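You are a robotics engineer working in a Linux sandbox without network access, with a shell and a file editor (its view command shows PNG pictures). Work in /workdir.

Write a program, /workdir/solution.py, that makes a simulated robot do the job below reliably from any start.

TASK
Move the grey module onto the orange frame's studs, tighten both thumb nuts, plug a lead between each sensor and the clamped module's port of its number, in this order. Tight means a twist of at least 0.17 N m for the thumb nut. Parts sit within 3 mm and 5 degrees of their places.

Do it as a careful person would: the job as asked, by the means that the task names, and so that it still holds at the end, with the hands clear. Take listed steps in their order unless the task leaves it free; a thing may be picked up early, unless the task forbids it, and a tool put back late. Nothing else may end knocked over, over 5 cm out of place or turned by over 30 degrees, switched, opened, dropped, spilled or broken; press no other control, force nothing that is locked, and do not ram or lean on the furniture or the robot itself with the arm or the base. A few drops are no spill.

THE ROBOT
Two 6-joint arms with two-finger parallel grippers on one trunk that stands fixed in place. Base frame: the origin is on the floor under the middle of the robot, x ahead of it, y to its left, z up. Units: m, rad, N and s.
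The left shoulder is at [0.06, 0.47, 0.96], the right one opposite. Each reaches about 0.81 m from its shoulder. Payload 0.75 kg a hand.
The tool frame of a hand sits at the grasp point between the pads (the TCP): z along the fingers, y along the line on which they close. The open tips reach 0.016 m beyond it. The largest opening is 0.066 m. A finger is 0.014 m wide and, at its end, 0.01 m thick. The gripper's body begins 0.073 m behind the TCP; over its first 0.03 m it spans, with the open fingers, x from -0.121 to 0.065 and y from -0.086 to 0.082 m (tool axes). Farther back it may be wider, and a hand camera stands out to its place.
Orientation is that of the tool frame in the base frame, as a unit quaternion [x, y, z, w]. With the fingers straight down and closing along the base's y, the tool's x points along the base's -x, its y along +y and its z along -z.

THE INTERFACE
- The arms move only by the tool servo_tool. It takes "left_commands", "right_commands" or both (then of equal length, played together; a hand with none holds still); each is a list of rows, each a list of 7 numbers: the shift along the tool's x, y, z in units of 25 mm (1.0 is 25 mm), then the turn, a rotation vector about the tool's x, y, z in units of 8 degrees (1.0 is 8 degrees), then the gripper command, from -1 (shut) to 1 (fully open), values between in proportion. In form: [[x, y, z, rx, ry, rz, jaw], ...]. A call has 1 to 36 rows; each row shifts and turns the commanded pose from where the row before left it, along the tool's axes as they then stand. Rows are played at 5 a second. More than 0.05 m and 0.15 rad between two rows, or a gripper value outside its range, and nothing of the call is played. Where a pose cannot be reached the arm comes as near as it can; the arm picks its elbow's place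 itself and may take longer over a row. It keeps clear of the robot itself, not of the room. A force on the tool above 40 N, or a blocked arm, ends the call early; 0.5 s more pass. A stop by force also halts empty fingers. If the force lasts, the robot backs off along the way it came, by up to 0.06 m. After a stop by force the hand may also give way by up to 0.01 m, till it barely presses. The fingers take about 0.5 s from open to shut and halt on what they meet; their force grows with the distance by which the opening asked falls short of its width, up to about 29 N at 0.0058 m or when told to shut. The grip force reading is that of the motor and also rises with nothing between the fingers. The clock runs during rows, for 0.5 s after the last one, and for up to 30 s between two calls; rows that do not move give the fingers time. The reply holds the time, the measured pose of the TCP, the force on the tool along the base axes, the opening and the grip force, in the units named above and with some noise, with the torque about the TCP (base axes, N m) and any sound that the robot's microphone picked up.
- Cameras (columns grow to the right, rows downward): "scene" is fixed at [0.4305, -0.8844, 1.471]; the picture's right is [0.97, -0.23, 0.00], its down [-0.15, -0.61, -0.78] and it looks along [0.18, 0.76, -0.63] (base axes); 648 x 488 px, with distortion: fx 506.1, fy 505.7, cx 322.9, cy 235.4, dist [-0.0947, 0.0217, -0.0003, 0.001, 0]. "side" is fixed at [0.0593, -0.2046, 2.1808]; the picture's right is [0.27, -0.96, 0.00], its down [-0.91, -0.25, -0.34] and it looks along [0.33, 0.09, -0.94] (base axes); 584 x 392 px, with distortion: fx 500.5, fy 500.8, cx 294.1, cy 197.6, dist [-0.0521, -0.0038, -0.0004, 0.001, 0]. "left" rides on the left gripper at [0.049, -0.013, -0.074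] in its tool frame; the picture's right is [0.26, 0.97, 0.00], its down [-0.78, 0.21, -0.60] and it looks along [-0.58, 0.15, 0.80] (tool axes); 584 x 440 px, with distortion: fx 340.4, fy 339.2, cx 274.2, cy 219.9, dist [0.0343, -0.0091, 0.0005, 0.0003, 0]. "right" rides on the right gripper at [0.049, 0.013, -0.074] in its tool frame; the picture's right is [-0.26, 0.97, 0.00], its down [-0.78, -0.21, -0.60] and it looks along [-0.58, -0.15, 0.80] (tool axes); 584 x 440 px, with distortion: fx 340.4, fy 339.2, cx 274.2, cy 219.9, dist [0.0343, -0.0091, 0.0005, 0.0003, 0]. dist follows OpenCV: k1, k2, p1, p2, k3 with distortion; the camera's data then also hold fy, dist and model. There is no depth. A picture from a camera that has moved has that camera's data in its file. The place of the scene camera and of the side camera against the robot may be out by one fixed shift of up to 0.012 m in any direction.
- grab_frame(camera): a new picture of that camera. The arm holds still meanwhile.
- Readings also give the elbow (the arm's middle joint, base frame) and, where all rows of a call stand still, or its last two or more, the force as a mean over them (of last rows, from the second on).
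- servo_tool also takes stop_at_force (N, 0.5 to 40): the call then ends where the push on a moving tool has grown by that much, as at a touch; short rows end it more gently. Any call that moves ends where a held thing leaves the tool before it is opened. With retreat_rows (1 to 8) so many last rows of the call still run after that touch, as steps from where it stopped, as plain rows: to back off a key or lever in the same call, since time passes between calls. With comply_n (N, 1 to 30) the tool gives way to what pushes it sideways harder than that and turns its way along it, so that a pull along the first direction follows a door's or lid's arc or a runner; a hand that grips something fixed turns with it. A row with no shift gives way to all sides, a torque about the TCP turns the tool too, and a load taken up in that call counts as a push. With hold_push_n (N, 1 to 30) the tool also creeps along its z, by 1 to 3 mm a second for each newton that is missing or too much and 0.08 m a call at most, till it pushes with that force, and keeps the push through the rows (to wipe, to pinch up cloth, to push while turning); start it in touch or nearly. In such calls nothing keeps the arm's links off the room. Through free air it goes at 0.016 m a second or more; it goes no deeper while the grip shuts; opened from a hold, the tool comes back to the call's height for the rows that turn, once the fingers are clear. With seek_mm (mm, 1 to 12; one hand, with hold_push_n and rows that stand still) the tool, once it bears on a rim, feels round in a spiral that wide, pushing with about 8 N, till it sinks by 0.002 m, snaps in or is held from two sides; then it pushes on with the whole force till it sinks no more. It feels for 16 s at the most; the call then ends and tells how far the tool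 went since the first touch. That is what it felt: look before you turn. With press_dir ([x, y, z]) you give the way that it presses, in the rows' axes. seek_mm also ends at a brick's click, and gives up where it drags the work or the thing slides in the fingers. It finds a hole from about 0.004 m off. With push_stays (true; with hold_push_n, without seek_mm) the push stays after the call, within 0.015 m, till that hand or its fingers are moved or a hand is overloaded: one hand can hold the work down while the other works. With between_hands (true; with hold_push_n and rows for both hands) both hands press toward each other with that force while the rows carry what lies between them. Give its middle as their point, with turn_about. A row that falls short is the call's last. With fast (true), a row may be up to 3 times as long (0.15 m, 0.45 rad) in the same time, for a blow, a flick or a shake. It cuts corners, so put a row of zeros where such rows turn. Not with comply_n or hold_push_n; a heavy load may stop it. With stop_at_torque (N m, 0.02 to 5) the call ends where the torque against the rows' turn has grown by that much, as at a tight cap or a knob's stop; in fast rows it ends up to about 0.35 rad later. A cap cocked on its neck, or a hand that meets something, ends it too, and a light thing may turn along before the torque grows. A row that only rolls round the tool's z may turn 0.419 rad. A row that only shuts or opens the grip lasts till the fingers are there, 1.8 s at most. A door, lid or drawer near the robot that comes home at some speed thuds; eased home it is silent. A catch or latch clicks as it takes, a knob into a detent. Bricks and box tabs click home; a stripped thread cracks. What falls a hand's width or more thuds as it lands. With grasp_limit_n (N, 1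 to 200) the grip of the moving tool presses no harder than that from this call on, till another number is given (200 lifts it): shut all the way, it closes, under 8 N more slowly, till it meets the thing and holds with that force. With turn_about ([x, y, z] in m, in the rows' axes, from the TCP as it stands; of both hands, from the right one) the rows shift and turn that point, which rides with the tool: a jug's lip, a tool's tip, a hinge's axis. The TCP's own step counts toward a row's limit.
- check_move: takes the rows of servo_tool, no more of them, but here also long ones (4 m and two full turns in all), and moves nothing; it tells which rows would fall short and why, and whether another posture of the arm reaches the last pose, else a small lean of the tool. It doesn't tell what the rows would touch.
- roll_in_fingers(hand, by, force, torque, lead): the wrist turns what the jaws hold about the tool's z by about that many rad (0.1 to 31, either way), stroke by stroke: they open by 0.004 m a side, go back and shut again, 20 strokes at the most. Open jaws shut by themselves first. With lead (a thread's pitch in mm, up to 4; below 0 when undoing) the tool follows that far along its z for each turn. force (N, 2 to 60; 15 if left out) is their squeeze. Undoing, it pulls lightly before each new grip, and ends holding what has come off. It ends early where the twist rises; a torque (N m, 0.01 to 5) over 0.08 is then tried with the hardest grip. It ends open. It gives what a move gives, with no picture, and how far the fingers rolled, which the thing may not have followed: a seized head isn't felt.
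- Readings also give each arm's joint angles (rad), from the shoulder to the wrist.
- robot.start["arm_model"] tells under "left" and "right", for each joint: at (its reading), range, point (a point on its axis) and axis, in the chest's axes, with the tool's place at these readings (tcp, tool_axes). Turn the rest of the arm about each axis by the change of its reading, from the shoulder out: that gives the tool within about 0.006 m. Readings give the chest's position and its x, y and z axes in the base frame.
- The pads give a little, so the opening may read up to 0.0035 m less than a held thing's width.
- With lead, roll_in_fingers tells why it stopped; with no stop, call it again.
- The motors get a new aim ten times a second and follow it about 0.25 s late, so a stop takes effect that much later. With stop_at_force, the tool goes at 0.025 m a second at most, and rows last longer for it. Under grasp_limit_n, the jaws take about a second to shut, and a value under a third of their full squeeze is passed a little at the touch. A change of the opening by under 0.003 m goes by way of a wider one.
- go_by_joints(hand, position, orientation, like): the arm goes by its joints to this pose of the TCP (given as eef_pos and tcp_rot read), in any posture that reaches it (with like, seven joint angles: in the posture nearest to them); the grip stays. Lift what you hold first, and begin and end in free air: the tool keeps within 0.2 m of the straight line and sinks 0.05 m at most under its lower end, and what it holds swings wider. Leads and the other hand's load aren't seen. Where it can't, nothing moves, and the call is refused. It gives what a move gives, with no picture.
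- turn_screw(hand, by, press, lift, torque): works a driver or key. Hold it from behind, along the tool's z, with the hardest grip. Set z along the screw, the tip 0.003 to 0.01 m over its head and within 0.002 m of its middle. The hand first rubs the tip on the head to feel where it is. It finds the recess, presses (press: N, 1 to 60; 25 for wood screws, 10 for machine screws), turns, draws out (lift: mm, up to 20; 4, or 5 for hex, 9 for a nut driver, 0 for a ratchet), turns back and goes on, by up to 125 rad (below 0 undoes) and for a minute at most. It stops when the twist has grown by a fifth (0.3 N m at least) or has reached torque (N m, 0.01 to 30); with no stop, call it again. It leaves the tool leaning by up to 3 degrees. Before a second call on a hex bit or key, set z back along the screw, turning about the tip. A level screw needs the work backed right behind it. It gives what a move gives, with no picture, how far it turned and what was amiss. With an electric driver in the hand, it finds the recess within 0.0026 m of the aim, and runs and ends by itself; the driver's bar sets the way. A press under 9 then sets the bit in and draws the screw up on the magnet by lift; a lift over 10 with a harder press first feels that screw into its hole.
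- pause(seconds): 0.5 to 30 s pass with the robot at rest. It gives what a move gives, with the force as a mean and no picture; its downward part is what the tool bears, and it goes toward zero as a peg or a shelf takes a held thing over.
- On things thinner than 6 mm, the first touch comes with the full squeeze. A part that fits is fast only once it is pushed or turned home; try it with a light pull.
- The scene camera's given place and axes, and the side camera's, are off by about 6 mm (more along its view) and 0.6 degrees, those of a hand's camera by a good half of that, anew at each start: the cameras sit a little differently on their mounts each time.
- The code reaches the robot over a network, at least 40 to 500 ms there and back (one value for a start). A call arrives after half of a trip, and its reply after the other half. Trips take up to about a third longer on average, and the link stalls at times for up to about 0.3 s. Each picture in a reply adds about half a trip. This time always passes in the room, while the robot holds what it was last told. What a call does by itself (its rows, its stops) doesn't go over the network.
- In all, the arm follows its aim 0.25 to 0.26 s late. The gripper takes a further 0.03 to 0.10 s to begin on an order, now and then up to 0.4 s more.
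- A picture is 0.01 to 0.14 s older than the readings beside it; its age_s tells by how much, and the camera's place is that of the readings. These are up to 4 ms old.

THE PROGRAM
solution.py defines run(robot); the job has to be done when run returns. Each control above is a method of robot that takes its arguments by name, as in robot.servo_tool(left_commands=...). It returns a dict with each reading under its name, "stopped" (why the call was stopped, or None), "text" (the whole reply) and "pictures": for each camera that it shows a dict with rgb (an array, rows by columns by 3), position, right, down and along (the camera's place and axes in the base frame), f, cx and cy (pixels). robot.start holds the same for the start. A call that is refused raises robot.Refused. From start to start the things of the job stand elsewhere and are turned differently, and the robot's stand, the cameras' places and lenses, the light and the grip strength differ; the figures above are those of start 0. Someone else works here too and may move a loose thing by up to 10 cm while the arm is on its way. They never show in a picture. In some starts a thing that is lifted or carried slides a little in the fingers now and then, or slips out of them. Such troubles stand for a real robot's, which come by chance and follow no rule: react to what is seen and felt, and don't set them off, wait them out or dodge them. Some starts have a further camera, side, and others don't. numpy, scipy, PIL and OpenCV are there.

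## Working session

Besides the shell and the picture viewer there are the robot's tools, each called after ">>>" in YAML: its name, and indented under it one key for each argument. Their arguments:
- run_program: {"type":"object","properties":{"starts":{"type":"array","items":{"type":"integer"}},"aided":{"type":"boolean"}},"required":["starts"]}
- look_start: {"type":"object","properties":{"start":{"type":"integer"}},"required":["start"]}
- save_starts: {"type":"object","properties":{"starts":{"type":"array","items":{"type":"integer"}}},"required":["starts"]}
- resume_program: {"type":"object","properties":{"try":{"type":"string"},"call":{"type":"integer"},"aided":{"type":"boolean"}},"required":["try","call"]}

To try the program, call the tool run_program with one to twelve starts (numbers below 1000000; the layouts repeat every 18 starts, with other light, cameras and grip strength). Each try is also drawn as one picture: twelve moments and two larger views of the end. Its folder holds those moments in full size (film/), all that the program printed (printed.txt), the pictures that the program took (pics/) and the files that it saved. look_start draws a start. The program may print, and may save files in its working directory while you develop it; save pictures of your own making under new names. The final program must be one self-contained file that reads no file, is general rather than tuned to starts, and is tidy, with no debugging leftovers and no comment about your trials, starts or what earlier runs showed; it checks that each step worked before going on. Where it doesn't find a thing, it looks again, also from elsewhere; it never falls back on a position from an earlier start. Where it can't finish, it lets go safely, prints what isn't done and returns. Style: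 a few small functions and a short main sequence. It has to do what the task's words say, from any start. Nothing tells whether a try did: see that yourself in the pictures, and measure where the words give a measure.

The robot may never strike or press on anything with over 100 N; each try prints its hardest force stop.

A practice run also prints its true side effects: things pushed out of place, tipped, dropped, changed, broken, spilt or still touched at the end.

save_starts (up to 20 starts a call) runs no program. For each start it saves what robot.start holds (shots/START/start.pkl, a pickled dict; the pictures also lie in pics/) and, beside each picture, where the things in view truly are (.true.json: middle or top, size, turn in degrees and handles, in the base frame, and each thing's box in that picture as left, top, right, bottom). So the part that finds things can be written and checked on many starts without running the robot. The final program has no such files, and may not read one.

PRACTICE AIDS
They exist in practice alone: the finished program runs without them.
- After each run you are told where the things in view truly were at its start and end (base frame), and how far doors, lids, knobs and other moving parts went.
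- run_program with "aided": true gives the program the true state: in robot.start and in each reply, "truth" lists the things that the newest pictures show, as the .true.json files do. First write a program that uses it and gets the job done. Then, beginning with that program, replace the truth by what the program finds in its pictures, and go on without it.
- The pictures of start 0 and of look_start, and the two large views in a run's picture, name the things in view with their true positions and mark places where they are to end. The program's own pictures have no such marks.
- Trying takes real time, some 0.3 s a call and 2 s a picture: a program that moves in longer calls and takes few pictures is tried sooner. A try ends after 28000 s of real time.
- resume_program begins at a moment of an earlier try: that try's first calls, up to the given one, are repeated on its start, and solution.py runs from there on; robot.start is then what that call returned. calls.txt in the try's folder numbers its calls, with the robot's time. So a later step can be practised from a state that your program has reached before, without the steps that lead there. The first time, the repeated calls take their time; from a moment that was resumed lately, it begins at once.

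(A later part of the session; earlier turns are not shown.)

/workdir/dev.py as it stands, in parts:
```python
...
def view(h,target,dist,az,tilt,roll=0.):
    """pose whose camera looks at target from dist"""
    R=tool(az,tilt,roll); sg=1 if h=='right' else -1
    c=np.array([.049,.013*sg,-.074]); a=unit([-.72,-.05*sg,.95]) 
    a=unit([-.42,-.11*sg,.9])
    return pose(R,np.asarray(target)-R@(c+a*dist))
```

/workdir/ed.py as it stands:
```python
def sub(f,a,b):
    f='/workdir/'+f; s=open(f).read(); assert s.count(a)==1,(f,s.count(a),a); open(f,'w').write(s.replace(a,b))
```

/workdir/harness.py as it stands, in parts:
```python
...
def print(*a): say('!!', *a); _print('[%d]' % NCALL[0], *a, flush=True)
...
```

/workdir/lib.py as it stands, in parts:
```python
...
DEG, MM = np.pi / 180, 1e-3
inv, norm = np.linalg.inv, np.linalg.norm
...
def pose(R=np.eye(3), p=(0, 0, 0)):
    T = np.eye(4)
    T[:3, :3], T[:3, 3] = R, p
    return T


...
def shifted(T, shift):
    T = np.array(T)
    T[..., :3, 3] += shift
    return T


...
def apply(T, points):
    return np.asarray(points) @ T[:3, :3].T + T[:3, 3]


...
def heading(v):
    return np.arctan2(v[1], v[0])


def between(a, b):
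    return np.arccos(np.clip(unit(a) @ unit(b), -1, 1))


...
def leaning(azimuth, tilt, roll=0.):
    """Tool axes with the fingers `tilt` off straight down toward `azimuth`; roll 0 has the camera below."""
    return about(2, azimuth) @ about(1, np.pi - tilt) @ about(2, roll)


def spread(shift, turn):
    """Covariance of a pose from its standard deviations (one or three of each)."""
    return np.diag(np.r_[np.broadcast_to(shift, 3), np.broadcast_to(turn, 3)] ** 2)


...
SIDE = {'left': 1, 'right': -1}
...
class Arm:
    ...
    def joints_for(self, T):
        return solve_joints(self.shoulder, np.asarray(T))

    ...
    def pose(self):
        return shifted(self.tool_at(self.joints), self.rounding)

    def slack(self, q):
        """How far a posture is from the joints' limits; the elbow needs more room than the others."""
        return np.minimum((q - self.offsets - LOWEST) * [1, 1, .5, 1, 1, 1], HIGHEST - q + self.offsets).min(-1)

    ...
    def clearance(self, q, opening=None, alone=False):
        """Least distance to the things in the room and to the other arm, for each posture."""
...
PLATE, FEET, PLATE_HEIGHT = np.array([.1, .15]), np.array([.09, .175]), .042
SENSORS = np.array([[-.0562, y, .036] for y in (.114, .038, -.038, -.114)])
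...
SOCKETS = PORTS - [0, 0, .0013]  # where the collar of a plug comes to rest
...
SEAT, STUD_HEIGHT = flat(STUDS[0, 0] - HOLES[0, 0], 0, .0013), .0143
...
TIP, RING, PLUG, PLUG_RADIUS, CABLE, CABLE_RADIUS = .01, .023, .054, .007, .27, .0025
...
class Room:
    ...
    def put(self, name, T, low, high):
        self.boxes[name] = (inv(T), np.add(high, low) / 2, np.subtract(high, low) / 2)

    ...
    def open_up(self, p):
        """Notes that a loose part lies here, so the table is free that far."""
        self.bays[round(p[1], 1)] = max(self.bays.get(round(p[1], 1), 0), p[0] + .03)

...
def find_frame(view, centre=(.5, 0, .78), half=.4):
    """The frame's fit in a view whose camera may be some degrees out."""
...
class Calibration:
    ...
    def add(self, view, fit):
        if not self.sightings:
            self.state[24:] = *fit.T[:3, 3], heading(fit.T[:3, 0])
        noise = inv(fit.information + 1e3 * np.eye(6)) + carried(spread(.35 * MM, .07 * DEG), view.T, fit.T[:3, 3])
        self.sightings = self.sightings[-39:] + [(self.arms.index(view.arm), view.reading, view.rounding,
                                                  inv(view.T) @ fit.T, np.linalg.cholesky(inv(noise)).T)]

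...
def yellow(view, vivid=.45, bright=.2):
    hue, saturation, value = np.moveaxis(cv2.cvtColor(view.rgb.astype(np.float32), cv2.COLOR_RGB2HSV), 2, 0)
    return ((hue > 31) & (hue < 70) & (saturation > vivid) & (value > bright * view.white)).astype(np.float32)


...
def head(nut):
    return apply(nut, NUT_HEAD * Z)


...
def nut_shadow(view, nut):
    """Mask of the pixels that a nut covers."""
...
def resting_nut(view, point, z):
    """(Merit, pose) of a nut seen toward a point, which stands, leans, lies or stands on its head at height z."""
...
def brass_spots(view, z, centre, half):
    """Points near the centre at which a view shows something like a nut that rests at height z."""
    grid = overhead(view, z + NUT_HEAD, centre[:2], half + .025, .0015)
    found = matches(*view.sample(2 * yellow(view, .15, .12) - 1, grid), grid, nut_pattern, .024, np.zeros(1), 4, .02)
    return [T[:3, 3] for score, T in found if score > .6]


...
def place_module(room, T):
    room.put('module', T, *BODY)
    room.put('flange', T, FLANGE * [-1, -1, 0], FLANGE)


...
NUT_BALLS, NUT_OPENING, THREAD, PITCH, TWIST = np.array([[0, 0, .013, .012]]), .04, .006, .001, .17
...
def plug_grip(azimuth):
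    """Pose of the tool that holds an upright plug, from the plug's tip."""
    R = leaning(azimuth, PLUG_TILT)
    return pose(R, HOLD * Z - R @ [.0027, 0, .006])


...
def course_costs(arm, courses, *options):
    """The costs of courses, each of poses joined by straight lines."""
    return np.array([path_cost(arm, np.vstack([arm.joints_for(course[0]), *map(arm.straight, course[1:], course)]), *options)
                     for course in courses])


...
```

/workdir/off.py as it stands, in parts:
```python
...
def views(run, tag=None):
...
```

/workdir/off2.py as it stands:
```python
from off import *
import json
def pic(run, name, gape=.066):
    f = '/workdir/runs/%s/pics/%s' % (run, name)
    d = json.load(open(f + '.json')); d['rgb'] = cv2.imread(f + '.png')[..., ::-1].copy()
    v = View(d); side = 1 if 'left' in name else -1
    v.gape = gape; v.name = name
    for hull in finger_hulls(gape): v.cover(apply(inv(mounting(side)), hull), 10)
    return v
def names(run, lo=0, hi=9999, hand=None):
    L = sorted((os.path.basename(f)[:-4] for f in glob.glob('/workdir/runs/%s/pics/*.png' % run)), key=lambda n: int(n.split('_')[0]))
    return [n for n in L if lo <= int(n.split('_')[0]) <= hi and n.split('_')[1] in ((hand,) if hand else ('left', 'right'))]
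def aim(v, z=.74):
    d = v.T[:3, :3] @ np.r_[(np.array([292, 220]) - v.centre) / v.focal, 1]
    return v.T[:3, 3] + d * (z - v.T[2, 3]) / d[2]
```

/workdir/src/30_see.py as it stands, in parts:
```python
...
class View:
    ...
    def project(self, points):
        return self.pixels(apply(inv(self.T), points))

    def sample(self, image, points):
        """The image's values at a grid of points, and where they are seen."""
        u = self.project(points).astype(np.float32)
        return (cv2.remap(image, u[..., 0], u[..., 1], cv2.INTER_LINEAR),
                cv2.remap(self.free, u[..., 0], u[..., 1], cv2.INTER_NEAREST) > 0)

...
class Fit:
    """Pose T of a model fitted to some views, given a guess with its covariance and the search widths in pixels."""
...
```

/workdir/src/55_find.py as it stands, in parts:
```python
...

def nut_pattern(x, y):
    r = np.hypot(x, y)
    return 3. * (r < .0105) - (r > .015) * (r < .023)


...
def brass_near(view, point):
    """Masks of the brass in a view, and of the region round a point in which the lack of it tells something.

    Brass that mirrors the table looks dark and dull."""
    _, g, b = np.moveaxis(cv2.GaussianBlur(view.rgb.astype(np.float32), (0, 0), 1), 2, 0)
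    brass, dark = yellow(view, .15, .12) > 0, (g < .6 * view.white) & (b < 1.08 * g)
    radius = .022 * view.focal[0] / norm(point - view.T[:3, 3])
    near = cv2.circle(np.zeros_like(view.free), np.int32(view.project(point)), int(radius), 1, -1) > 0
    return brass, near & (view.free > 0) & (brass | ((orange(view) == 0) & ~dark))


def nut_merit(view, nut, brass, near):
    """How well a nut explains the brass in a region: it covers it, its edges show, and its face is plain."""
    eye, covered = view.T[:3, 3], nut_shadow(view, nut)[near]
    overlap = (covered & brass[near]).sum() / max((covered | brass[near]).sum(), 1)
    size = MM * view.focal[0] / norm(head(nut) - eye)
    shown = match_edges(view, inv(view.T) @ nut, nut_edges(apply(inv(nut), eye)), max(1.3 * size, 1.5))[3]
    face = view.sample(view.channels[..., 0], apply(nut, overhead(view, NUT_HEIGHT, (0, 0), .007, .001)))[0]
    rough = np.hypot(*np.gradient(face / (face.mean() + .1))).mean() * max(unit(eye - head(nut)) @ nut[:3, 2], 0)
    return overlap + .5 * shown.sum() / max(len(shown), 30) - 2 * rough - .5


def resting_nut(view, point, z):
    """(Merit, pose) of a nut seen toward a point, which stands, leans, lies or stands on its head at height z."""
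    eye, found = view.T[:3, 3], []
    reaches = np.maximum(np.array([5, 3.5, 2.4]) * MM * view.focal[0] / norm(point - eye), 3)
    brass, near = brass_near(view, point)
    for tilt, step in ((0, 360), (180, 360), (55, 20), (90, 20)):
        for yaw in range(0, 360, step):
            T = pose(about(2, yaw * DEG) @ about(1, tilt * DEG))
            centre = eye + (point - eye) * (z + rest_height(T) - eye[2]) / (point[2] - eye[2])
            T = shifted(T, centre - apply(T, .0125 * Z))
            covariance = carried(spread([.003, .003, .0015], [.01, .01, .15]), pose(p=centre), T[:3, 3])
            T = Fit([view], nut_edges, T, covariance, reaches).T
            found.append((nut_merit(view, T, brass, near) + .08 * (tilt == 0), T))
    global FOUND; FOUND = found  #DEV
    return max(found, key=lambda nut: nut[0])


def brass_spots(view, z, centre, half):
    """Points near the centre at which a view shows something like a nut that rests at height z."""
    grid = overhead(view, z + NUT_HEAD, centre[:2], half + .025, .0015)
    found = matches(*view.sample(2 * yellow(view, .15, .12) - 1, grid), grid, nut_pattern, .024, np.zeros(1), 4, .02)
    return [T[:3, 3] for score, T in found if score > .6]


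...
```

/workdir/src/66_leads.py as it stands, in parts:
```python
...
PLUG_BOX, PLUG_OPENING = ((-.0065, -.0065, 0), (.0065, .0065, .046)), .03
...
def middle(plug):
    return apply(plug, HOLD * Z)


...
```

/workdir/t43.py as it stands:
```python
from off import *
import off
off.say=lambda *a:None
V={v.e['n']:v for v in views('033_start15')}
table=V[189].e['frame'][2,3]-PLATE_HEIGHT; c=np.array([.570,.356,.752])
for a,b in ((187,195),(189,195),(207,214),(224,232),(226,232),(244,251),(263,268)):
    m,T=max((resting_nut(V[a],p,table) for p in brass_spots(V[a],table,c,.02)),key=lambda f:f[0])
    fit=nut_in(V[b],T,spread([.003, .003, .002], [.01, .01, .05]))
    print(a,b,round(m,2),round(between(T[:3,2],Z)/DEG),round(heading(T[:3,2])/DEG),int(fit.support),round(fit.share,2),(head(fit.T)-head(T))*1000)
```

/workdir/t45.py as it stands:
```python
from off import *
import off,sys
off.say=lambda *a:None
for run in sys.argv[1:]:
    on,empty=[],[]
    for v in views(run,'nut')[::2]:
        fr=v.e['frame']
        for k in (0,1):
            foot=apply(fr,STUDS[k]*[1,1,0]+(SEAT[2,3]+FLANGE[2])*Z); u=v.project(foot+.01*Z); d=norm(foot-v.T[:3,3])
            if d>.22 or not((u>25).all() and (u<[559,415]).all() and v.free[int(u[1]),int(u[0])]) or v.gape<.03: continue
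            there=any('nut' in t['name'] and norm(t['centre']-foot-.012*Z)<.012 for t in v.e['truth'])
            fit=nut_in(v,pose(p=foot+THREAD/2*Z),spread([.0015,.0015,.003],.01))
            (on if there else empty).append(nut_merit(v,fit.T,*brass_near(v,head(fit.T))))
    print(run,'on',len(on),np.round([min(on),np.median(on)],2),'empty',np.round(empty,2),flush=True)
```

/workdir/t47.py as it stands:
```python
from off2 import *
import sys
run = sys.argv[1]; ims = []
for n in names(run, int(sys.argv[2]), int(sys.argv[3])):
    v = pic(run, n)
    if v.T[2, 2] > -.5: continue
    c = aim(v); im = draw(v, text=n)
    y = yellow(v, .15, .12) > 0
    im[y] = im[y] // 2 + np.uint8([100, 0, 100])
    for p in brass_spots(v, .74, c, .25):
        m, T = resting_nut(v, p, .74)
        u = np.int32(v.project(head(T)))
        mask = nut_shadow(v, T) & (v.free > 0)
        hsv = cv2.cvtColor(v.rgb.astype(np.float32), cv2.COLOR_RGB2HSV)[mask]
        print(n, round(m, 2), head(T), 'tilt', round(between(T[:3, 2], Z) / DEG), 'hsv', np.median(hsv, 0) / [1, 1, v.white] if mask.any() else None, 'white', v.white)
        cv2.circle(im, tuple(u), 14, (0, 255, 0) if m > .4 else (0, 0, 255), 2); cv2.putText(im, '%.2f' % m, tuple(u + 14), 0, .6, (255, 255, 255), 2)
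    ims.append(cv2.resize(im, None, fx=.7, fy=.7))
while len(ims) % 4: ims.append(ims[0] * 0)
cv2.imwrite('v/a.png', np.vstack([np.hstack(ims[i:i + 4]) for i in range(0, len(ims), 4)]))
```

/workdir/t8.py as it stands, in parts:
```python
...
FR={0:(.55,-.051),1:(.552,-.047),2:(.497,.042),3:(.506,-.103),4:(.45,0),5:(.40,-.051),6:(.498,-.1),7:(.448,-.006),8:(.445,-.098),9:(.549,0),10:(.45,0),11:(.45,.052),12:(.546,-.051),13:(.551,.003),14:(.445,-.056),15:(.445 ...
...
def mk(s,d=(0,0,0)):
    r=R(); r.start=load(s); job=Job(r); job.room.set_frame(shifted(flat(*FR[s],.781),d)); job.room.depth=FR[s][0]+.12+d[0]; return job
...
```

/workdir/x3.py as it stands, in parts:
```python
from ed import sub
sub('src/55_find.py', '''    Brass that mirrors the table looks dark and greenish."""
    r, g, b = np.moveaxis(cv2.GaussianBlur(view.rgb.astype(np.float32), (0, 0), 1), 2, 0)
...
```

```bash
cd /workdir; nproc; for r in 029 030 031 032 033 034; do for d in runs/${r}_*; do echo -n "$(basename $d) $(stat -c %y $d/solution.py | cut -c12-19) $(stat -c %y $d/calls.txt | cut -c12-19) $(tail -1 $d/calls.txt | cut -d' ' -f1,2); "; done; echo; echo; done; cat e17.py; sed -n 150,175p src/30_see.py; cat build.py; cat t8.py | head -30
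```

```text
2
029_start11 12:56:52 00:00:00 343 723.9; 029_start3 12:56:56 00:00:00 394 822.9; 029_start4 12:56:51 00:00:00 448 857.8; 029_start9 12:56:47 00:00:00 340 845.8; 

030_start11 13:45:30 00:00:00 502 1241.1; 030_start3 13:45:30 00:00:00 592 1293.4; 030_start4 13:46:12 00:00:00 240 687.2; 030_start5 13:45:29 00:00:00 393 854.3; 030_start9 13:45:30 00:00:00 595 1410.9; 

031_start4 14:31:17 00:00:00 196 57.9; 031_start5 14:31:17 00:00:00 198 25.6; 

032_start0 14:45:38 00:00:00 528 1773.9; 032_start1 14:45:38 00:00:00 635 1620.2; 032_start11 14:46:17 00:00:00 590 1354.9; 032_start12 14:46:19 00:00:00 474 1353.7; 032_start13 14:46:19 00:00:00 372 1095.0; 032_start16 14:45:38 00:00:00 568 1345.1; 032_start3 14:47:01 00:00:00 621 1361.7; 032_start4 14:46:15 00:00:00 587 1396.7; 032_start5 14:46:57 00:00:00 622 1396.0; 032_start7 14:46:59 00:00:00 480 1180.9; 032_start8 14:45:38 00:00:00 394 1141.2; 032_start9 14:46:56 00:00:00 636 1560.5; 

033_start0 16:41:59 00:00:00 1050 3076.8; 033_start10 16:41:11 00:00:00 902 2125.0; 033_start12 16:41:13 00:00:00 2000 6120.5; 033_start13 16:42:01 00:00:00 1020 2730.2; 033_start14 16:41:12 00:00:00 1141 2862.4; 033_start15 16:40:22 00:00:00 276 801.4; 033_start17 16:42:02 00:00:00 1802 5240.3; 033_start2 16:40:21 00:00:00 1068 2775.6; 033_start5 16:42:02 00:00:00 4584 9879.8; 033_start6 16:40:22 00:00:00 1958 5826.2; 033_start7 16:40:21 00:00:00 1009 2537.2; 033_start8 16:41:12 00:00:00 910 2322.2; 

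034_start19 01:09:57 00:00:00 418 1253.6; 034_start21 01:09:57 00:00:00 938 2469.1; 034_start22 01:09:12 00:00:00 800 1981.4; 034_start23 01:09:56 00:00:00 301 1070.3; 034_start24 01:10:43 00:00:00 878 2232.1; 034_start25 01:09:12 00:00:00 826 2024.9; 034_start27 01:09:56 00:00:00 942 2699.5; 034_start29 01:09:13 00:00:00 995 2280.7; 034_start30 01:10:44 00:00:00 1434 3725.1; 034_start33 01:10:44 00:00:00 812 2101.8; 034_start34 01:10:45 00:00:00 908 2500.0; 034_start35 01:09:12 00:00:00 892 2302.3; 

def force_rest(job, tilts):
    global nut_rests
    keep = nut_rests
    for tilt in tilts:
        def only(job, taker, nut):
            rests, costs = keep(job, taker, nut)
            good = (np.abs(rests[:, 2, 2] - np.cos(tilt * DEG)) < .1) & (rests[:, 1, 3] > .2)
            return rests[good], np.random.default_rng(start_no()).uniform(0, 3, good.sum())
        nut_rests = only
        try: locate_nut(job, job.left); move_nut(job, job.left)
        finally: nut_rests = keep
def experiment(job):
    global fit_nut, tries_at, inspect_plugs
    s = start_no()
    FAULTS.extend({0: [[0, 'nut left', 'left', 3]], 8: [[0, 'nut right', 'right', 3]], 10: [[2, 'round', 'right', 1]], 17: [[3, 'pinch', 'right', 1]]}.get(s, []))
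    todo = {2: [90], 5: [90], 6: [90, 180]}.get(s, [])
    _fit, _tries, _inspect, once = fit_nut, tries_at, inspect_plugs, [1]
    def fit_nut(job, arm):
        if todo: tag('drop'); t = todo[:]; todo.clear(); force_rest(job, t); tag('nut left')
        _fit(job, arm)
    if s == 12:
        def tries_at(job, plug): return 2 if not job.tried else _tries(job, plug)
    if s in (14, 15):
        def inspect_plugs(job, sockets):
            if once and len(sockets) == 8:
                once.clear(); socket = job.sensors[3 if s == 14 else 1]; tag('sabotage'); unplug(job, socket)
                job.right.slide(shifted(job.right.pose, .03 * Z - .03 * X)); withdraw(job.right); park(job.right); film(job)
                job.room.put(('plug', *socket), pose(p=socket - TIP * Z), *PLUG_BOX); tag('final')
            _inspect(job, sockets)
    undone = do_job(job); persist(job, leave); print('RESULT', undone, job.t)
        for reach in reaches:
            J, offset, weight = (np.concatenate(part) for part in zip(*(self.measure(v, model, reach) for v in views)))
            step, scale = np.zeros(6), max(reach / 3, .6)
            for _ in range(4):
                w = weight / (1 + ((offset - J @ step) / scale) ** 2) ** 2 / (2 * scale) ** 2
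                self.information = (J.T * w) @ J
                step = np.linalg.solve(self.information + prior, (J.T * w) @ offset - prior @ gap(self.T, guess))
            self.T = nudged(self.T, step)
        self.support = (weight * (np.abs(offset - J @ step) < reach / 2)).sum()
        self.share = self.support / max(len(offset), 1)

    def measure(self, view, model, reach):
        C = inv(view.T) @ self.T
        P, normal, offset, weight = match_edges(view, C, model(inv(C)[:3, 3]), reach)
        g = normal * view.focal
        g = np.c_[g, -(g * P[:, :2]).sum(1) / P[:, 2]] / P[:, 2:]
        R = view.T[:3, :3]
        return np.c_[g @ R.T, np.cross(P - C[:3, 3], g) @ R.T], offset, weight
"""build.py [dev_file]: joins src/*.py into solution.py (dev: plus harness and experiment; else #DEV lines are dropped)"""
import glob,sys
s=''.join(open(f).read() for f in sorted(glob.glob('/workdir/src/*.py')))
open('/workdir/lib.py','w').write(s)
if len(sys.argv)>1: s+='\n\n'+open('/workdir/harness.py').read()+'\n\n'+open(sys.argv[1]).read()
else: s=''.join(l for l in s.splitlines(True) if '#DEV' not in l)
open('/workdir/solution.py','w').write(s)
compile(s,'solution.py','exec')
from off import *; from tools import load, truth
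import time
FR={0:(.55,-.051),1:(.552,-.047),2:(.497,.042),3:(.506,-.103),4:(.45,0),5:(.40,-.051),6:(.498,-.1),7:(.448,-.006),8:(.445,-.098),9:(.549,0),10:(.45,0),11:(.45,.052),12:(.546,-.051),13:(.551,.003),14:(.445,-.056),15:(.445,.052),16:(.511,.031),17:(.499,-.105)}
class R: pass
def mk(s,d=(0,0,0)):
    r=R(); r.start=load(s); job=Job(r); job.room.set_frame(shifted(flat(*FR[s],.781),d)); job.room.depth=FR[s][0]+.12+d[0]; return job
if __name__=='__main__':
  for s,d in [(9,(0,0,0)),(9,(.012,0,0)),(9,(.009,0,-.009)),(13,(.012,0,0)),(13,(.009,0,-.009)),(0,(.012,0,0)),(0,(.008,.008,-.005)),(16,(.008,-.008,-.005)),(2,(.008,-.008,-.005)),(3,(.008,.008,-.005))]:
    job=mk(s,d); t=[t for t in truth(s) if 'module' in t['name']][0]; T=shifted(flat(*t['centre'][:2],.7413,np.radians(t['yaw']+90)),d); out=[]
    for k in range(3):
        try: arm,G,P,last=module_plan(job,T)
        except Trouble as e: out.append('FAIL'); break
        out.append((arm.hand,'tilt',round(np.degrees(between(G[:3,2],-Z))),'camdown' if G[2,0]<0 else 'camup','y',round((G[1,3]+.008*G[1,2])*1000),'to',(inv(job.room.frame)@P)[:2,3].round(2).tolist(),'lean',round(between(P[:3,2],Z)/DEG),'slack',round(float(arm.slack(arm.joints_for(P@G))),2))); T=P
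        if last: break
    print(s,d,*out)
```

```bash
cd /workdir && cat > t50.py <<'E'
from off2 import *
import off, sys
off.say = lambda *a: None
def rise(view, socket):
    home = pose(p=socket - TIP * Z)
    fits = [Fit([view], plug_edges, shifted(home, r * Z), spread([.0006, .0006, .003], .03), (5, 4, 3, 3)) for r in (0, .003, .006)]
    return max(fits, key=lambda f: f.support)
for run in sys.argv[1:]:
    print(run)
    N = names(run, 1)[-5:] if run != '034_start24' else ['636_right','656_right','878_right','896_right','899_right','904_right','930_right', '933_right', '936_right', '939_right']
    for n in N:
        v = pic(run, n, .066)
        f = find_frame(v) if v.T[2, 2] < -.5 else None
        if f is None: continue
        fr = f.T; out = []
        for k, s in enumerate([*apply(fr, SENSORS), *apply(fr @ SEAT, SOCKETS)]):
            fit = rise(v, s); a = between(v.T[:3, 3] - s, Z)
            if a > .42 and fit.support > 34 and fit.share > .55:
                out.append('%s%d %4.1f (%d/%d/%.2f)' % ('SP'[k // 4], k % 4, (middle(fit.T) - middle(pose(p=s - TIP * Z)))[2] * 1000, a / DEG, fit.support, fit.share))
        print('  ', n, int(f.support), '  '.join(out))
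E
grep -n "def middle" -A3 src/66_leads.py; grep -n "^HOLD\|HOLD," src/66_leads.py; python3 t50.py 034_start24 034_start21 034_start22 034_start25 034_start27 & python3 t50.py 034_start29 034_start30 034_start33 034_start34 034_start35 > /tmp/b.txt; wait; cat /tmp/b.txt
```

```text
11:def middle(plug):
12-    return apply(plug, HOLD * Z)
13-
14-
7:HOLD, STUB, DROOP = .033, .04, .035  # where the pads take a plug; cable left under a pinch; the cable's bending radius
034_start24
   933_right 190 P0  1.1 (36/53/0.73)  P1  1.0 (34/58/0.79)  P2  2.7 (33/55/0.79)
   936_right 186 S0 -1.2 (52/54/0.72)  S1  1.9 (43/45/0.67)  S2  4.6 (35/55/0.75)  P1  1.1 (53/35/0.74)
   939_right 211 S1  1.1 (50/48/0.70)  S2  2.8 (42/49/0.73)  S3  3.0 (35/55/0.77)  P0  1.3 (58/47/0.69)  P1  1.1 (57/38/0.59)  P2  2.2 (55/36/0.65)  P3  1.5 (53/44/0.77)
034_start21
   989_right 191 S0  1.8 (49/49/0.73)  S1  3.1 (42/57/0.76)  S2  1.5 (35/58/0.79)  P0  0.9 (55/37/0.79)  P1 -0.1 (54/35/0.65)  P3 -0.9 (52/38/0.77)
   1003_left 233 S0  3.0 (29/49/0.73)  S1  3.8 (44/51/0.70)  S2  1.5 (54/55/0.74)  S3  1.6 (61/49/0.68)  P0  1.2 (52/43/0.65)  P1  1.3 (55/44/0.71)
034_start22
   852_right 208 S0  0.2 (51/63/0.83)  S1  0.7 (43/43/0.65)  S2  3.1 (34/48/0.76)  P2  1.3 (51/34/0.73)  P3 -0.5 (50/37/0.73)
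   855_right 200 S1 -0.5 (29/38/0.88)  P0  1.7 (41/61/0.80)  P1  2.3 (38/48/0.75)  P2  2.8 (35/45/0.70)  P3  2.2 (33/55/0.77)
   858_right 244 S0  0.4 (57/45/0.78)  S1  1.1 (51/60/0.79)  S2  2.1 (43/50/0.75)  S3  4.6 (35/49/0.76)
034_start25
   880_right 215 S0  0.3 (52/64/0.85)  S2  3.4 (33/44/0.68)
   883_right 245 S0  0.5 (58/51/0.83)  S1  1.1 (51/56/0.74)  S2  2.5 (42/49/0.74)  S3  4.0 (33/42/0.67)
   886_right 181 S2  0.6 (24/48/0.72)  P0  1.3 (45/52/0.78)  P1  4.0 (41/51/0.77)  P2  1.6 (38/49/0.74)  P3  3.8 (35/48/0.77)
034_start27
   1003_right 195 S0  1.6 (48/61/0.81)  S1  2.5 (41/45/0.68)  S2 -0.1 (33/43/0.68)  P1  2.2 (52/36/0.70)
   1006_right 225 S0 -0.6 (54/37/0.76)  S1  1.7 (47/49/0.72)  S2  5.6 (40/45/0.60)  P0  1.6 (57/43/0.76)  P1  0.5 (55/35/0.68)
034_start29
   1051_right 211 S0  0.5 (53/51/0.77)  S1  0.7 (44/42/0.62)  S2  2.9 (34/42/0.67)
   1054_right 197 P0  1.5 (40/62/0.83)  P1  2.4 (36/47/0.73)  P2 -0.5 (33/43/0.68)  P3  3.8 (29/50/0.70)
   1057_right 248 S0  0.5 (59/51/0.83)  S1  0.3 (52/50/0.73)  S2  2.3 (44/49/0.72)
034_start30
   1501_right 186 S0  0.8 (49/50/0.75)  S1  1.8 (41/45/0.68)  S2  0.1 (33/50/0.71)  P0  1.5 (53/39/0.65)  P1  1.9 (52/39/0.64)  P2 -0.5 (50/43/0.71)  P3  1.8 (49/39/0.70)
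   1504_right 204 S1  1.8 (48/42/0.61)  S2  0.9 (40/46/0.70)  S3  0.0 (33/45/0.63)  P0  1.0 (57/48/0.70)  P1  2.0 (55/47/0.69)  P2  2.9 (53/50/0.72)  P3  1.5 (52/56/0.74)
034_start33
   868_right 220 S0  1.1 (51/61/0.80)  S1  2.4 (43/46/0.71)  S2  0.9 (33/40/0.60)
   871_right 205 P0  1.2 (41/49/0.74)  P1  1.5 (37/56/0.74)  P2  2.5 (34/47/0.73)  P3  1.9 (32/57/0.79)
   874_right 252 S0  1.2 (57/48/0.76)  S1  1.4 (50/56/0.74)  S2  2.5 (42/48/0.73)  S3  3.6 (33/41/0.64)
034_start34
   964_right 216 S0  0.8 (53/60/0.80)  S1  0.6 (45/42/0.64)  S2 -0.6 (36/46/0.70)  P3 -0.6 (51/34/0.78)
   973_right 241 S0  0.7 (59/47/0.80)  S1  0.4 (52/62/0.83)  S2 -1.4 (45/41/0.62)  S3  0.8 (36/43/0.66)  P0  0.8 (60/34/0.72)  P3  0.2 (55/35/0.79)
034_start35
   955_right 212 S2  2.5 (41/51/0.76)  S3  4.7 (32/55/0.76)  P0  2.1 (57/40/0.59)  P1  1.7 (55/51/0.74)  P2  3.3 (53/53/0.80)  P3  2.5 (51/47/0.76)
```

```bash
cd /workdir && cat > t51.py <<'E'
from t8 import *
job=mk(1); arm=job.left
for P in ((.771,.165),(.76,.165),(.78,.165)):
  nut=pose(p=(*P,.74)); job.room.open_up(head(nut)); h=heading(head(nut)-arm.shoulder)
  for depth in (.009,.012):
    res=[]
    for turn,tilt in itertools.product(range(-20,21,4),(50,53,55,57,60,62,64)):
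        R=leaning(h+turn*DEG,tilt*DEG,0); T=pose(R,head(nut)-R@[.0027,0,depth])
        qs=np.array([arm.joints_for(shifted(T,l*Z)) for l in (0,.004,.025,.05)])
        res.append((round(arm.slack(qs[1:]).min(),3),turn,tilt,round(arm.clearance(qs[1:],NUT_OPENING,True).min()*1000,1),qs[0][[2,4]],qs[3][[2,4]]))
    print(P,depth,*sorted((r for r in res if r[3]>1),key=lambda r:-r[0])[:3],sep='\n    ')
E
python3 t51.py
```

```text
(0.771, 0.165)
    0.009
    (np.float64(-0.171), 0, 64, np.float64(5.0), array([0.53, 0.1 ]), array([0.65, 0.12]))
    (np.float64(-0.176), -4, 64, np.float64(5.0), array([0.51, 0.14]), array([0.64, 0.15]))
    (np.float64(-0.176), 4, 64, np.float64(5.0), array([0.51, 0.14]), array([0.64, 0.15]))
(0.771, 0.165)
    0.012
    (np.float64(-0.149), -4, 64, np.float64(6.3), array([0.57, 0.12]), array([0.68, 0.14]))
    (np.float64(-0.149), 4, 64, np.float64(6.3), array([0.57, 0.12]), array([0.68, 0.14]))
    (np.float64(-0.152), 0, 62, np.float64(10.2), array([0.54, 0.14]), array([0.65, 0.17]))
(0.76, 0.165)
    0.009
    (np.float64(-0.106), 0, 60, np.float64(12.6), array([0.62, 0.14]), array([0.71, 0.18]))
    (np.float64(-0.11), -4, 60, np.float64(12.6), array([0.61, 0.17]), array([0.7, 0.2]))
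    (np.float64(-0.11), 4, 60, np.float64(12.6), array([0.61, 0.17]), array([0.7, 0.2]))
(0.76, 0.165)
    0.012
    (np.float64(-0.088), -4, 60, np.float64(14.1), array([0.65, 0.15]), array([0.74, 0.19]))
    (np.float64(-0.088), 4, 60, np.float64(14.1), array([0.65, 0.15]), array([0.74, 0.19]))
    (np.float64(-0.091), -8, 64, np.float64(6.3), array([0.69, 0.17]), array([0.78, 0.18]))
(0.78, 0.165)
    0.009
    (np.float64(-0.262), -20, 50, np.float64(16.3), array([0.2 , 0.71]), array([0.2 , 0.77]))
    (np.float64(-0.262), -16, 50, np.float64(15.9), array([0.2 , 0.67]), array([0.2 , 0.74]))
    (np.float64(-0.262), 16, 50, np.float64(15.9), array([0.2 , 0.67]), array([0.2 , 0.74]))
(0.78, 0.165)
    0.012
    (np.float64(-0.228), 0, 64, np.float64(6.3), array([0.39, 0.17]), array([0.56, 0.17]))
    (np.float64(-0.237), -4, 64, np.float64(6.3), array([0.37, 0.2 ]), array([0.55, 0.19]))
    (np.float64(-0.237), 4, 64, np.float64(6.3), array([0.37, 0.2 ]), array([0.55, 0.19]))
```

```bash
cd /workdir && sed -n 1,12p src/66_leads.py && cat > t52.py <<'E'
from t8 import *
for s in (5,4,8,11,15,2,6,17,9,0,13):
    job=mk(s,(.005,0,0)); fr=job.room.frame; place_module(job.room,fr@SEAT)
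    S=apply(fr,SENSORS)
    for p in [*S,*apply(fr@SEAT,SOCKETS)]: job.room.put(('plug',*p),pose(p=p-TIP*Z),*PLUG_BOX)
    out=[]
    for k,socket in enumerate(S):
        box=job.room.boxes.pop(('plug',*socket))
        for arm in job.arms[::-1]:
            az=np.arange(-60,61,5)*DEG
            Ts=[shifted(plug_grip(a),socket-TIP*Z) for a in az]
            courses=[[shifted(T,.06*Z-.09*T[:3,2]),shifted(T,-.04*T[:3,2]),T] for T in Ts]
            c=course_costs(arm,courses,PLUG_OPENING,.02,True)
            i=np.argmin(c+2*np.abs(az)); out.append('%s%d az %d c %.1f sl %.2f'%(arm.hand[0],k,az[i]/DEG,c[i],arm.slack(arm.joints_for(np.array(courses[i]))).min()))
        job.room.boxes[('plug',*socket)]=box
    print(s,FR[s],' | '.join(out))
E
python3 t52.py
```

```text
# ---------------------------------------------------------------- taking a lead from the table

PLUG_BALLS = np.array([(0, 0, .004, .004), (0, 0, .016, .0075), (0, 0, .03, .007), (0, 0, .042, .007)])
PLUG_BOX, PLUG_OPENING = ((-.0065, -.0065, 0), (.0065, .0065, .046)), .03
HOLD, STUB, DROOP = .033, .04, .035  # where the pads take a plug; cable left under a pinch; the cable's bending radius
CABLE_BALLS = np.array([[0, 0, PLUG + STUB, CABLE_RADIUS]])


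def middle(plug):
    return apply(plug, HOLD * Z)
5 (0.4, -0.051) r0 az 0 c 1.0 sl 0.22 | l0 az 0 c 0.9 sl 0.53 | r1 az 0 c 0.9 sl 0.43 | l1 az 0 c 0.9 sl 0.37 | r2 az 0 c 0.9 sl 0.46 | l2 az -10 c 1.0 sl 0.24 | r3 az 0 c 0.9 sl 0.26 | l3 az -29 c 1.2 sl 0.17
4 (0.45, 0) r0 az 20 c 0.5 sl 0.22 | l0 az 0 c 0.2 sl 0.44 | r1 az 0 c 0.2 sl 0.26 | l1 az 0 c 0.2 sl 0.46 | r2 az 0 c 0.2 sl 0.46 | l2 az 0 c 0.2 sl 0.26 | r3 az 0 c 0.2 sl 0.43 | l3 az -20 c 0.5 sl 0.21
8 (0.445, -0.098) r0 az 0 c 0.2 sl 0.33 | l0 az 0 c 0.2 sl 0.41 | r1 az 0 c 0.2 sl 0.51 | l1 az -5 c 0.2 sl 0.25 | r2 az 0 c 0.2 sl 0.37 | l2 az -25 c 0.8 sl 0.19 | r3 az -5 c 0.4 sl 0.23 | l3 az -59 c inf sl -0.15
11 (0.45, 0.052) r0 az 25 c 1.6 sl 0.05 | l0 az 0 c 0.2 sl 0.30 | r1 az 14 c 0.3 sl 0.25 | l1 az 0 c 0.2 sl 0.50 | r2 az 0 c 0.2 sl 0.33 | l2 az 0 c 0.2 sl 0.40 | r3 az 0 c 0.2 sl 0.51 | l3 az -5 c 0.3 sl 0.24
15 (0.445, 0.052) r0 az 25 c 1.6 sl 0.06 | l0 az 0 c 0.2 sl 0.29 | r1 az 14 c 0.3 sl 0.25 | l1 az 0 c 0.2 sl 0.50 | r2 az 0 c 0.2 sl 0.34 | l2 az 0 c 0.2 sl 0.41 | r3 az 0 c 0.2 sl 0.51 | l3 az -5 c 0.3 sl 0.24
2 (0.497, 0.042) r0 az 25 c 1.9 sl 0.02 | l0 az 0 c 0.2 sl 0.37 | r1 az 14 c 0.4 sl 0.23 | l1 az 0 c 0.2 sl 0.50 | r2 az 0 c 0.2 sl 0.31 | l2 az 0 c 0.2 sl 0.33 | r3 az 0 c 0.2 sl 0.49 | l3 az -14 c 0.3 sl 0.25
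6 (0.498, -0.1) r0 az 0 c 0.2 sl 0.28 | l0 az 0 c 0.2 sl 0.36 | r1 az 0 c 0.2 sl 0.47 | l1 az -10 c 0.3 sl 0.24 | r2 az 0 c 0.2 sl 0.42 | l2 az -25 c 1.3 sl 0.11 | r3 az 0 c 0.4 sl 0.22 | l3 az -59 c inf sl -0.18
17 (0.499, -0.105) r0 az 0 c 0.2 sl 0.30 | l0 az 0 c 0.2 sl 0.34 | r1 az 0 c 0.2 sl 0.48 | l1 az -14 c 0.3 sl 0.26 | r2 az 0 c 0.2 sl 0.41 | l2 az -25 c 1.5 sl 0.08 | r3 az -5 c 0.2 sl 0.27 | l3 az -59 c inf sl -0.20
9 (0.549, 0) r0 az 25 c 1.3 sl 0.11 | l0 az 0 c 0.2 sl 0.51 | r1 az 10 c 0.3 sl 0.24 | l1 az 0 c 0.2 sl 0.35 | r2 az 0 c 0.2 sl 0.36 | l2 az -10 c 0.3 sl 0.24 | r3 az 0 c 0.2 sl 0.51 | l3 az -25 c 1.3 sl 0.11
0 (0.55, -0.051) r0 az 20 c 0.3 sl 0.24 | l0 az 0 c 0.2 sl 0.41 | r1 az 0 c 0.2 sl 0.29 | l1 az -5 c 0.2 sl 0.26 | r2 az 0 c 0.2 sl 0.46 | l2 az -20 c 0.9 sl 0.16 | r3 az 0 c 0.2 sl 0.41 | l3 az -59 c inf sl -0.13
13 (0.551, 0.003) r0 az 25 c 1.4 sl 0.09 | l0 az 0 c 0.2 sl 0.51 | r1 az 10 c 0.4 sl 0.22 | l1 az 0 c 0.2 sl 0.36 | r2 az 0 c 0.2 sl 0.34 | l2 az -10 c 0.3 sl 0.24 | r3 az 0 c 0.2 sl 0.50 | l3 az -25 c 1.3 sl 0.12
```

```bash
cd /workdir && cat > t53.py <<'E'
from off2 import *
import off, sys
def tint(v):
    c = v.rgb[v.free == 0].astype(float); g = c.mean(1); r, _, b = c[g < np.percentile(g, 60)].mean(0); return 1 - b / r
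for r in sys.argv[1:]:
    seen = set(); V = views(r); rows = []
    cast = {h: np.mean([tint(v) for v in V if v.e['hand'] == h][:2]) for h in SIDE}
    for v in V:
        if not v.e['tag'].startswith(('nut', 'table', 'drop')) or v.e['frame'] is None: continue
        fr = v.e['frame']; table = fr[2, 3] - PLATE_HEIGHT
        for t in [t for t in v.e['truth'] or [] if 'nut' in t['name']]:
            c = np.array(t['centre']); u = v.project(c); d = norm(c - v.T[:3, 3])
            if not ((u > 25).all() and (u < [559, 415]).all() and v.free[int(u[1]) - 12:int(u[1]) + 12, int(u[0]) - 12:int(u[0]) + 12].all()) or d < .12 or d > .4: continue
            if c[2] > .8 or (c[2] > .76 and t['tilt'] < 5 and c[2] > .794): continue
            key = (tuple(c), round(d, 2))
            if key in seen: continue
            seen.add(key)
            z = table if c[2] < .76 else fr[2, 3] + .002
            F = [resting_nut(v, p, z) for p in brass_spots(v, z, c, .02)]
            if not F: rows.append('none'); continue
            m, T = max(F, key=lambda f: f[0]); mask = nut_shadow(v, T) & (v.free > 0)
            rows.append('%d:%.2f/%.2f' % (t['tilt'], m, yellow(v, .42, .12)[mask].mean()))
    print(r, {h: round(c, 2) for h, c in cast.items()}, ' '.join(rows), flush=True)
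E
python3 t53.py 033_start0 033_start2 033_start5 033_start6 033_start15 > /tmp/a.txt & python3 t53.py 033_start8 033_start13 032_start13 032_start0 032_start8 026_start11 > /tmp/b.txt; wait; cat /tmp/a.txt /tmp/b.txt
```

```text
033_start0 {'left': np.float64(0.04), 'right': np.float64(0.1)} 0:1.02/0.75 0:1.03/0.82 0:0.33/0.81 0:1.00/0.78 0:0.96/0.87 0:0.92/0.82 0:0.97/0.81 0:0.84/0.85 0:0.45/0.56
033_start2 {'left': np.float64(0.02), 'right': np.float64(0.03)} 0:1.02/0.79 90:0.91/0.61 90:0.93/0.65 90:0.64/0.75 0:1.01/0.74 0:0.99/0.72 0:0.99/0.74 0:1.03/0.74 0:0.90/0.88 0:0.98/0.79 0:1.03/0.80 0:1.03/0.78
033_start8 {'left': np.float64(0.09), 'right': np.float64(0.11)} 0:1.04/0.80 0:0.99/0.81 0:1.00/0.77 0:0.99/0.73 0:0.96/0.82 0:0.99/0.83 0:0.72/0.72 0:0.99/0.75 0:0.91/0.84 0:1.05/0.81 0:1.00/0.81 0:0.95/0.76
033_start13 {'left': np.float64(0.15), 'right': np.float64(0.16)} 0:1.04/0.77 0:1.01/0.79 0:1.03/0.76 0:1.01/0.80 0:1.04/0.83 0:1.04/0.66 0:0.89/0.24
032_start13 {'left': np.float64(0.14), 'right': np.float64(0.15)} 0:1.04/0.76 0:0.93/0.82 0:1.01/0.77 0:1.03/0.78 0:1.00/0.86 55:0.92/0.82 55:0.94/0.71 55:0.93/0.86 90:0.95/0.68 90:0.95/0.74 90:0.92/0.85 90:0.96/0.74 90:0.93/0.74 90:0.96/0.74 90:0.93/0.83 90:0.95/0.75
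032_start0 {'left': np.float64(0.04), 'right': np.float64(0.1)} 0:1.01/0.75 0:1.00/0.87 0:0.99/0.78 0:0.98/0.87 0:1.01/0.80 0:0.97/0.79 0:1.03/0.78 0:0.93/0.83 0:0.42/0.50
032_start8 {'left': np.float64(0.09), 'right': np.float64(0.11)} 0:1.04/0.80 0:0.98/0.82 0:1.02/0.76 0:0.88/0.83 0:0.96/0.79 0:1.04/0.79 0:0.94/0.82 0:0.96/0.77
026_start11 {'left': np.float64(-0.04), 'right': np.float64(-0.03)} 0:1.00/0.70 0:0.98/0.75 0:0.99/0.72 0:0.96/0.75 0:0.99/0.72 180:0.93/0.90 180:0.68/0.62 0:0.98/0.34 0:0.83/0.69 0:0.96/0.75 180:0.91/0.91 180:0.86/0.90 180:0.99/0.72
Traceback (most recent call last):
  File "/workdir/t53.py", line 6, in <module>
    seen = set(); V = views(r); rows = []
                      ~~~~~^^^
  File "/workdir/off.py", line 11, in views
    for e in pickle.load(open('/workdir/runs/%s/log.pkl' % run, 'rb')):
                         ~~~~^^^^^^^^^^^^^^^^^^^^^^^^^^^^^^^^^^^^^^^^
FileNotFoundError: [Errno 2] No such file or directory: '/workdir/runs/033_start5/log.pkl'
```

```bash
cd /workdir && cat ed.py && python3 - <<'E'
from ed import sub
f='src/55_find.py'
sub(f,'''def nut_pattern(x, y):''','''def brassy(view):
    """Mask of what is yellower than the grey fingers look in the same picture."""
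    red, _, blue = np.median(view.rgb[view.free == 0], 0)
    return yellow(view, np.clip(1.02 - blue / max(red, 1), .15, .35), .12)


def nut_pattern(x, y):''')
sub(f,'''    """Masks of the brass in a view, and of the region round a point in which the lack of it tells something.

    Brass that mirrors the table looks dark and dull."""''','''    """Masks of the brass in a view, of its vivid part, and of the region round a point where the lack of it tells something.

    Brass that mirrors the table looks dark and dull."""''')
sub(f,"brass, dark = yellow(view, .15, .12) > 0,","brass, dark = brassy(view) > 0,")
sub(f,"    return brass, near & (view.free > 0)","    return brass, yellow(view, .42, .12) > 0, near & (view.free > 0)")
sub(f,'''def nut_merit(view, nut, brass, near):
    """How well a nut explains the brass in a region: it covers it, its edges show, and its face is plain."""''','''def nut_merit(view, nut, brass, vivid, near):
    """How well a nut explains the brass in a region: it covers it, some is vivid, its edges show, and its face is plain."""''')
sub(f,"    size = MM * view.focal[0] / norm(head(nut) - eye)\n","    pale = max(.2 - (covered & vivid[near]).sum() / max(covered.sum(), 1), 0)\n    size = MM * view.focal[0] / norm(head(nut) - eye)\n")
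sub(f,"- 2 * rough - .5\n","- 2 * rough - 3 * pale - .5\n")
sub(f,"    brass, near = brass_near(view, point)\n","    masks = brass_near(view, point)\n")
sub(f,"nut_merit(view, T, brass, near) +","nut_merit(view, T, *masks) +")
sub(f,"view.sample(2 * yellow(view, .15, .12) - 1, grid)","view.sample(2 * brassy(view) - 1, grid)")
E
sed -i 's/y = yellow(v, .15, .12) > 0/y = brassy(v) > 0/' t47.py
python3 t47.py 034_start23 186 273 > /tmp/a.txt & python3 t53.py 033_start15 033_start2 033_start13 032_start0 033_start0 > /tmp/b.txt; wait; cat /tmp/a.txt /tmp/b.txt;  python3 t43.py & python3 t45.py 033_start0 033_start13 033_start7 033_start14 > /tmp/b.txt; wait; cat /tmp/b.txt
```

```text
def sub(f,a,b):
    f='/workdir/'+f; s=open(f).read(); assert s.count(a)==1,(f,s.count(a),a); open(f,'w').write(s.replace(a,b))
194_left 0.27 [0.43 0.08 0.75] tilt 55 hsv [38.92  0.68  1.06] white 112.666664
209_left 0.12 [0.48 0.1  0.75] tilt 90 hsv [35.29  0.26  0.42] white 113.0
211_left 0.0 [0.32 0.11 0.76] tilt 55 hsv [36.    0.28  0.31] white 96.666664
211_left -0.09 [0.3  0.04 0.76] tilt 0 hsv [43.64  0.16  2.08] white 96.666664
218_left -0.08 [ 0.37 -0.1   0.75] tilt 90 hsv [24.38  0.39  0.38] white 105.666664
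218_left 0.0 [0.33 0.12 0.75] tilt 90 hsv [36.    0.3   0.26] white 105.666664
218_left -0.46 [ 0.38 -0.14  0.76] tilt 55 hsv [34.29  0.23  0.27] white 105.666664
228_left -0.07 [0.32 0.11 0.75] tilt 90 hsv [40.    0.21  0.45] white 116.666664
228_left -0.19 [0.34 0.11 0.76] tilt 0 hsv [38.18  0.23  0.45] white 116.666664
228_left -0.17 [0.37 0.05 0.75] tilt 90 hsv [44.12  0.18  0.93] white 116.666664
228_left -0.14 [0.4  0.11 0.76] tilt 0 hsv [35.    0.26  0.45] white 116.666664
236_left -0.19 [0.34 0.1  0.75] tilt 90 hsv [38.18  0.23  0.44] white 110.333336
249_right 0.78 [0.48 0.07 0.76] tilt 0 hsv [39.16  0.61  1.11] white 139.33333
253_left 0.81 [0.46 0.04 0.76] tilt 0 hsv [40.    0.65  1.31] white 134.0
253_left 0.04 [0.48 0.11 0.75] tilt 90 hsv [35.    0.26  0.35] white 134.0
253_left -0.08 [0.33 0.11 0.76] tilt 55 hsv [37.5   0.26  0.28] white 134.0
253_left -0.14 [ 0.62 -0.2   0.76] tilt 55 hsv [42.16  0.22  1.2 ] white 134.0
259_left 0.98 [0.57 0.21 0.76] tilt 0 hsv [39.31  0.63  0.95] white 127.333336
259_left 0.81 [0.45 0.04 0.76] tilt 0 hsv [40.15  0.64  1.65] white 127.333336
259_left 0.02 [0.48 0.11 0.76] tilt 55 hsv [35.    0.28  0.34] white 127.333336
259_left -0.1 [0.33 0.11 0.76] tilt 55 hsv [37.5   0.25  0.32] white 127.333336
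261_left -0.0 [0.32 0.11 0.75] tilt 90 hsv [36.    0.27  0.29] white 114.666664
271_left 0.85 [0.48 0.05 0.76] tilt 0 hsv [39.65  0.65  1.34] white 132.0
033_start15 {'left': np.float64(-0.11), 'right': np.float64(-0.09)} 0:0.97/0.69 0:0.90/0.75 0:0.97/0.75 0:0.98/0.73 0:0.92/0.77 0:0.96/0.63 0:0.98/0.69 0:0.87/0.76 90:0.81/0.77 90:0.88/0.65 90:0.76/0.69 90:0.97/0.86 90:0.89/0.64
033_start2 {'left': np.float64(0.02), 'right': np.float64(0.03)} 0:1.02/0.79 90:0.91/0.61 90:0.93/0.65 90:0.64/0.75 0:1.01/0.74 0:0.99/0.72 0:0.99/0.74 0:1.03/0.74 0:0.90/0.88 0:0.98/0.79 0:1.03/0.80 0:1.03/0.78
033_start13 {'left': np.float64(0.15), 'right': np.float64(0.16)} 0:1.04/0.77 0:1.01/0.79 0:1.03/0.76 0:1.01/0.80 0:1.04/0.83 0:1.04/0.66 0:0.88/0.24
032_start0 {'left': np.float64(0.04), 'right': np.float64(0.1)} 0:1.01/0.75 0:1.00/0.87 0:0.99/0.78 0:0.98/0.87 0:1.01/0.80 0:0.97/0.79 0:1.03/0.78 0:0.93/0.83 0:0.42/0.50
033_start0 {'left': np.float64(0.04), 'right': np.float64(0.1)} 0:1.02/0.75 0:1.03/0.82 0:0.33/0.81 0:1.00/0.78 0:0.96/0.87 0:0.92/0.82 0:0.97/0.81 0:0.83/0.85 0:0.45/0.56
187 195 0.95 90 149 58 0.75 [ 1.35 -0.7  -0.75]
189 195 0.76 180 -48 29 0.31 [ 1.4  -0.83 -0.34]
207 214 0.91 90 146 75 0.89 [ 0.13 -0.1  -0.75]
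224 232 0.89 90 144 70 0.75 [ 0.13 -0.05 -0.64]
226 232 0.91 90 145 70 0.75 [ 0.21  0.16 -0.  ]
244 251 0.76 90 -103 32 0.45 [2.52 2.02 3.13]
263 268 0.9 90 145 75 0.8 [-0.7   1.44 -0.37]
033_start0 on 30 [0.91 0.95] empty [-1.18]
033_start13 on 30 [0.89 0.95] empty []
033_start7 on 11 [0.88 0.9 ] empty [-1.02 -1.07]
033_start14 on 14 [0.86 0.91] empty []
```

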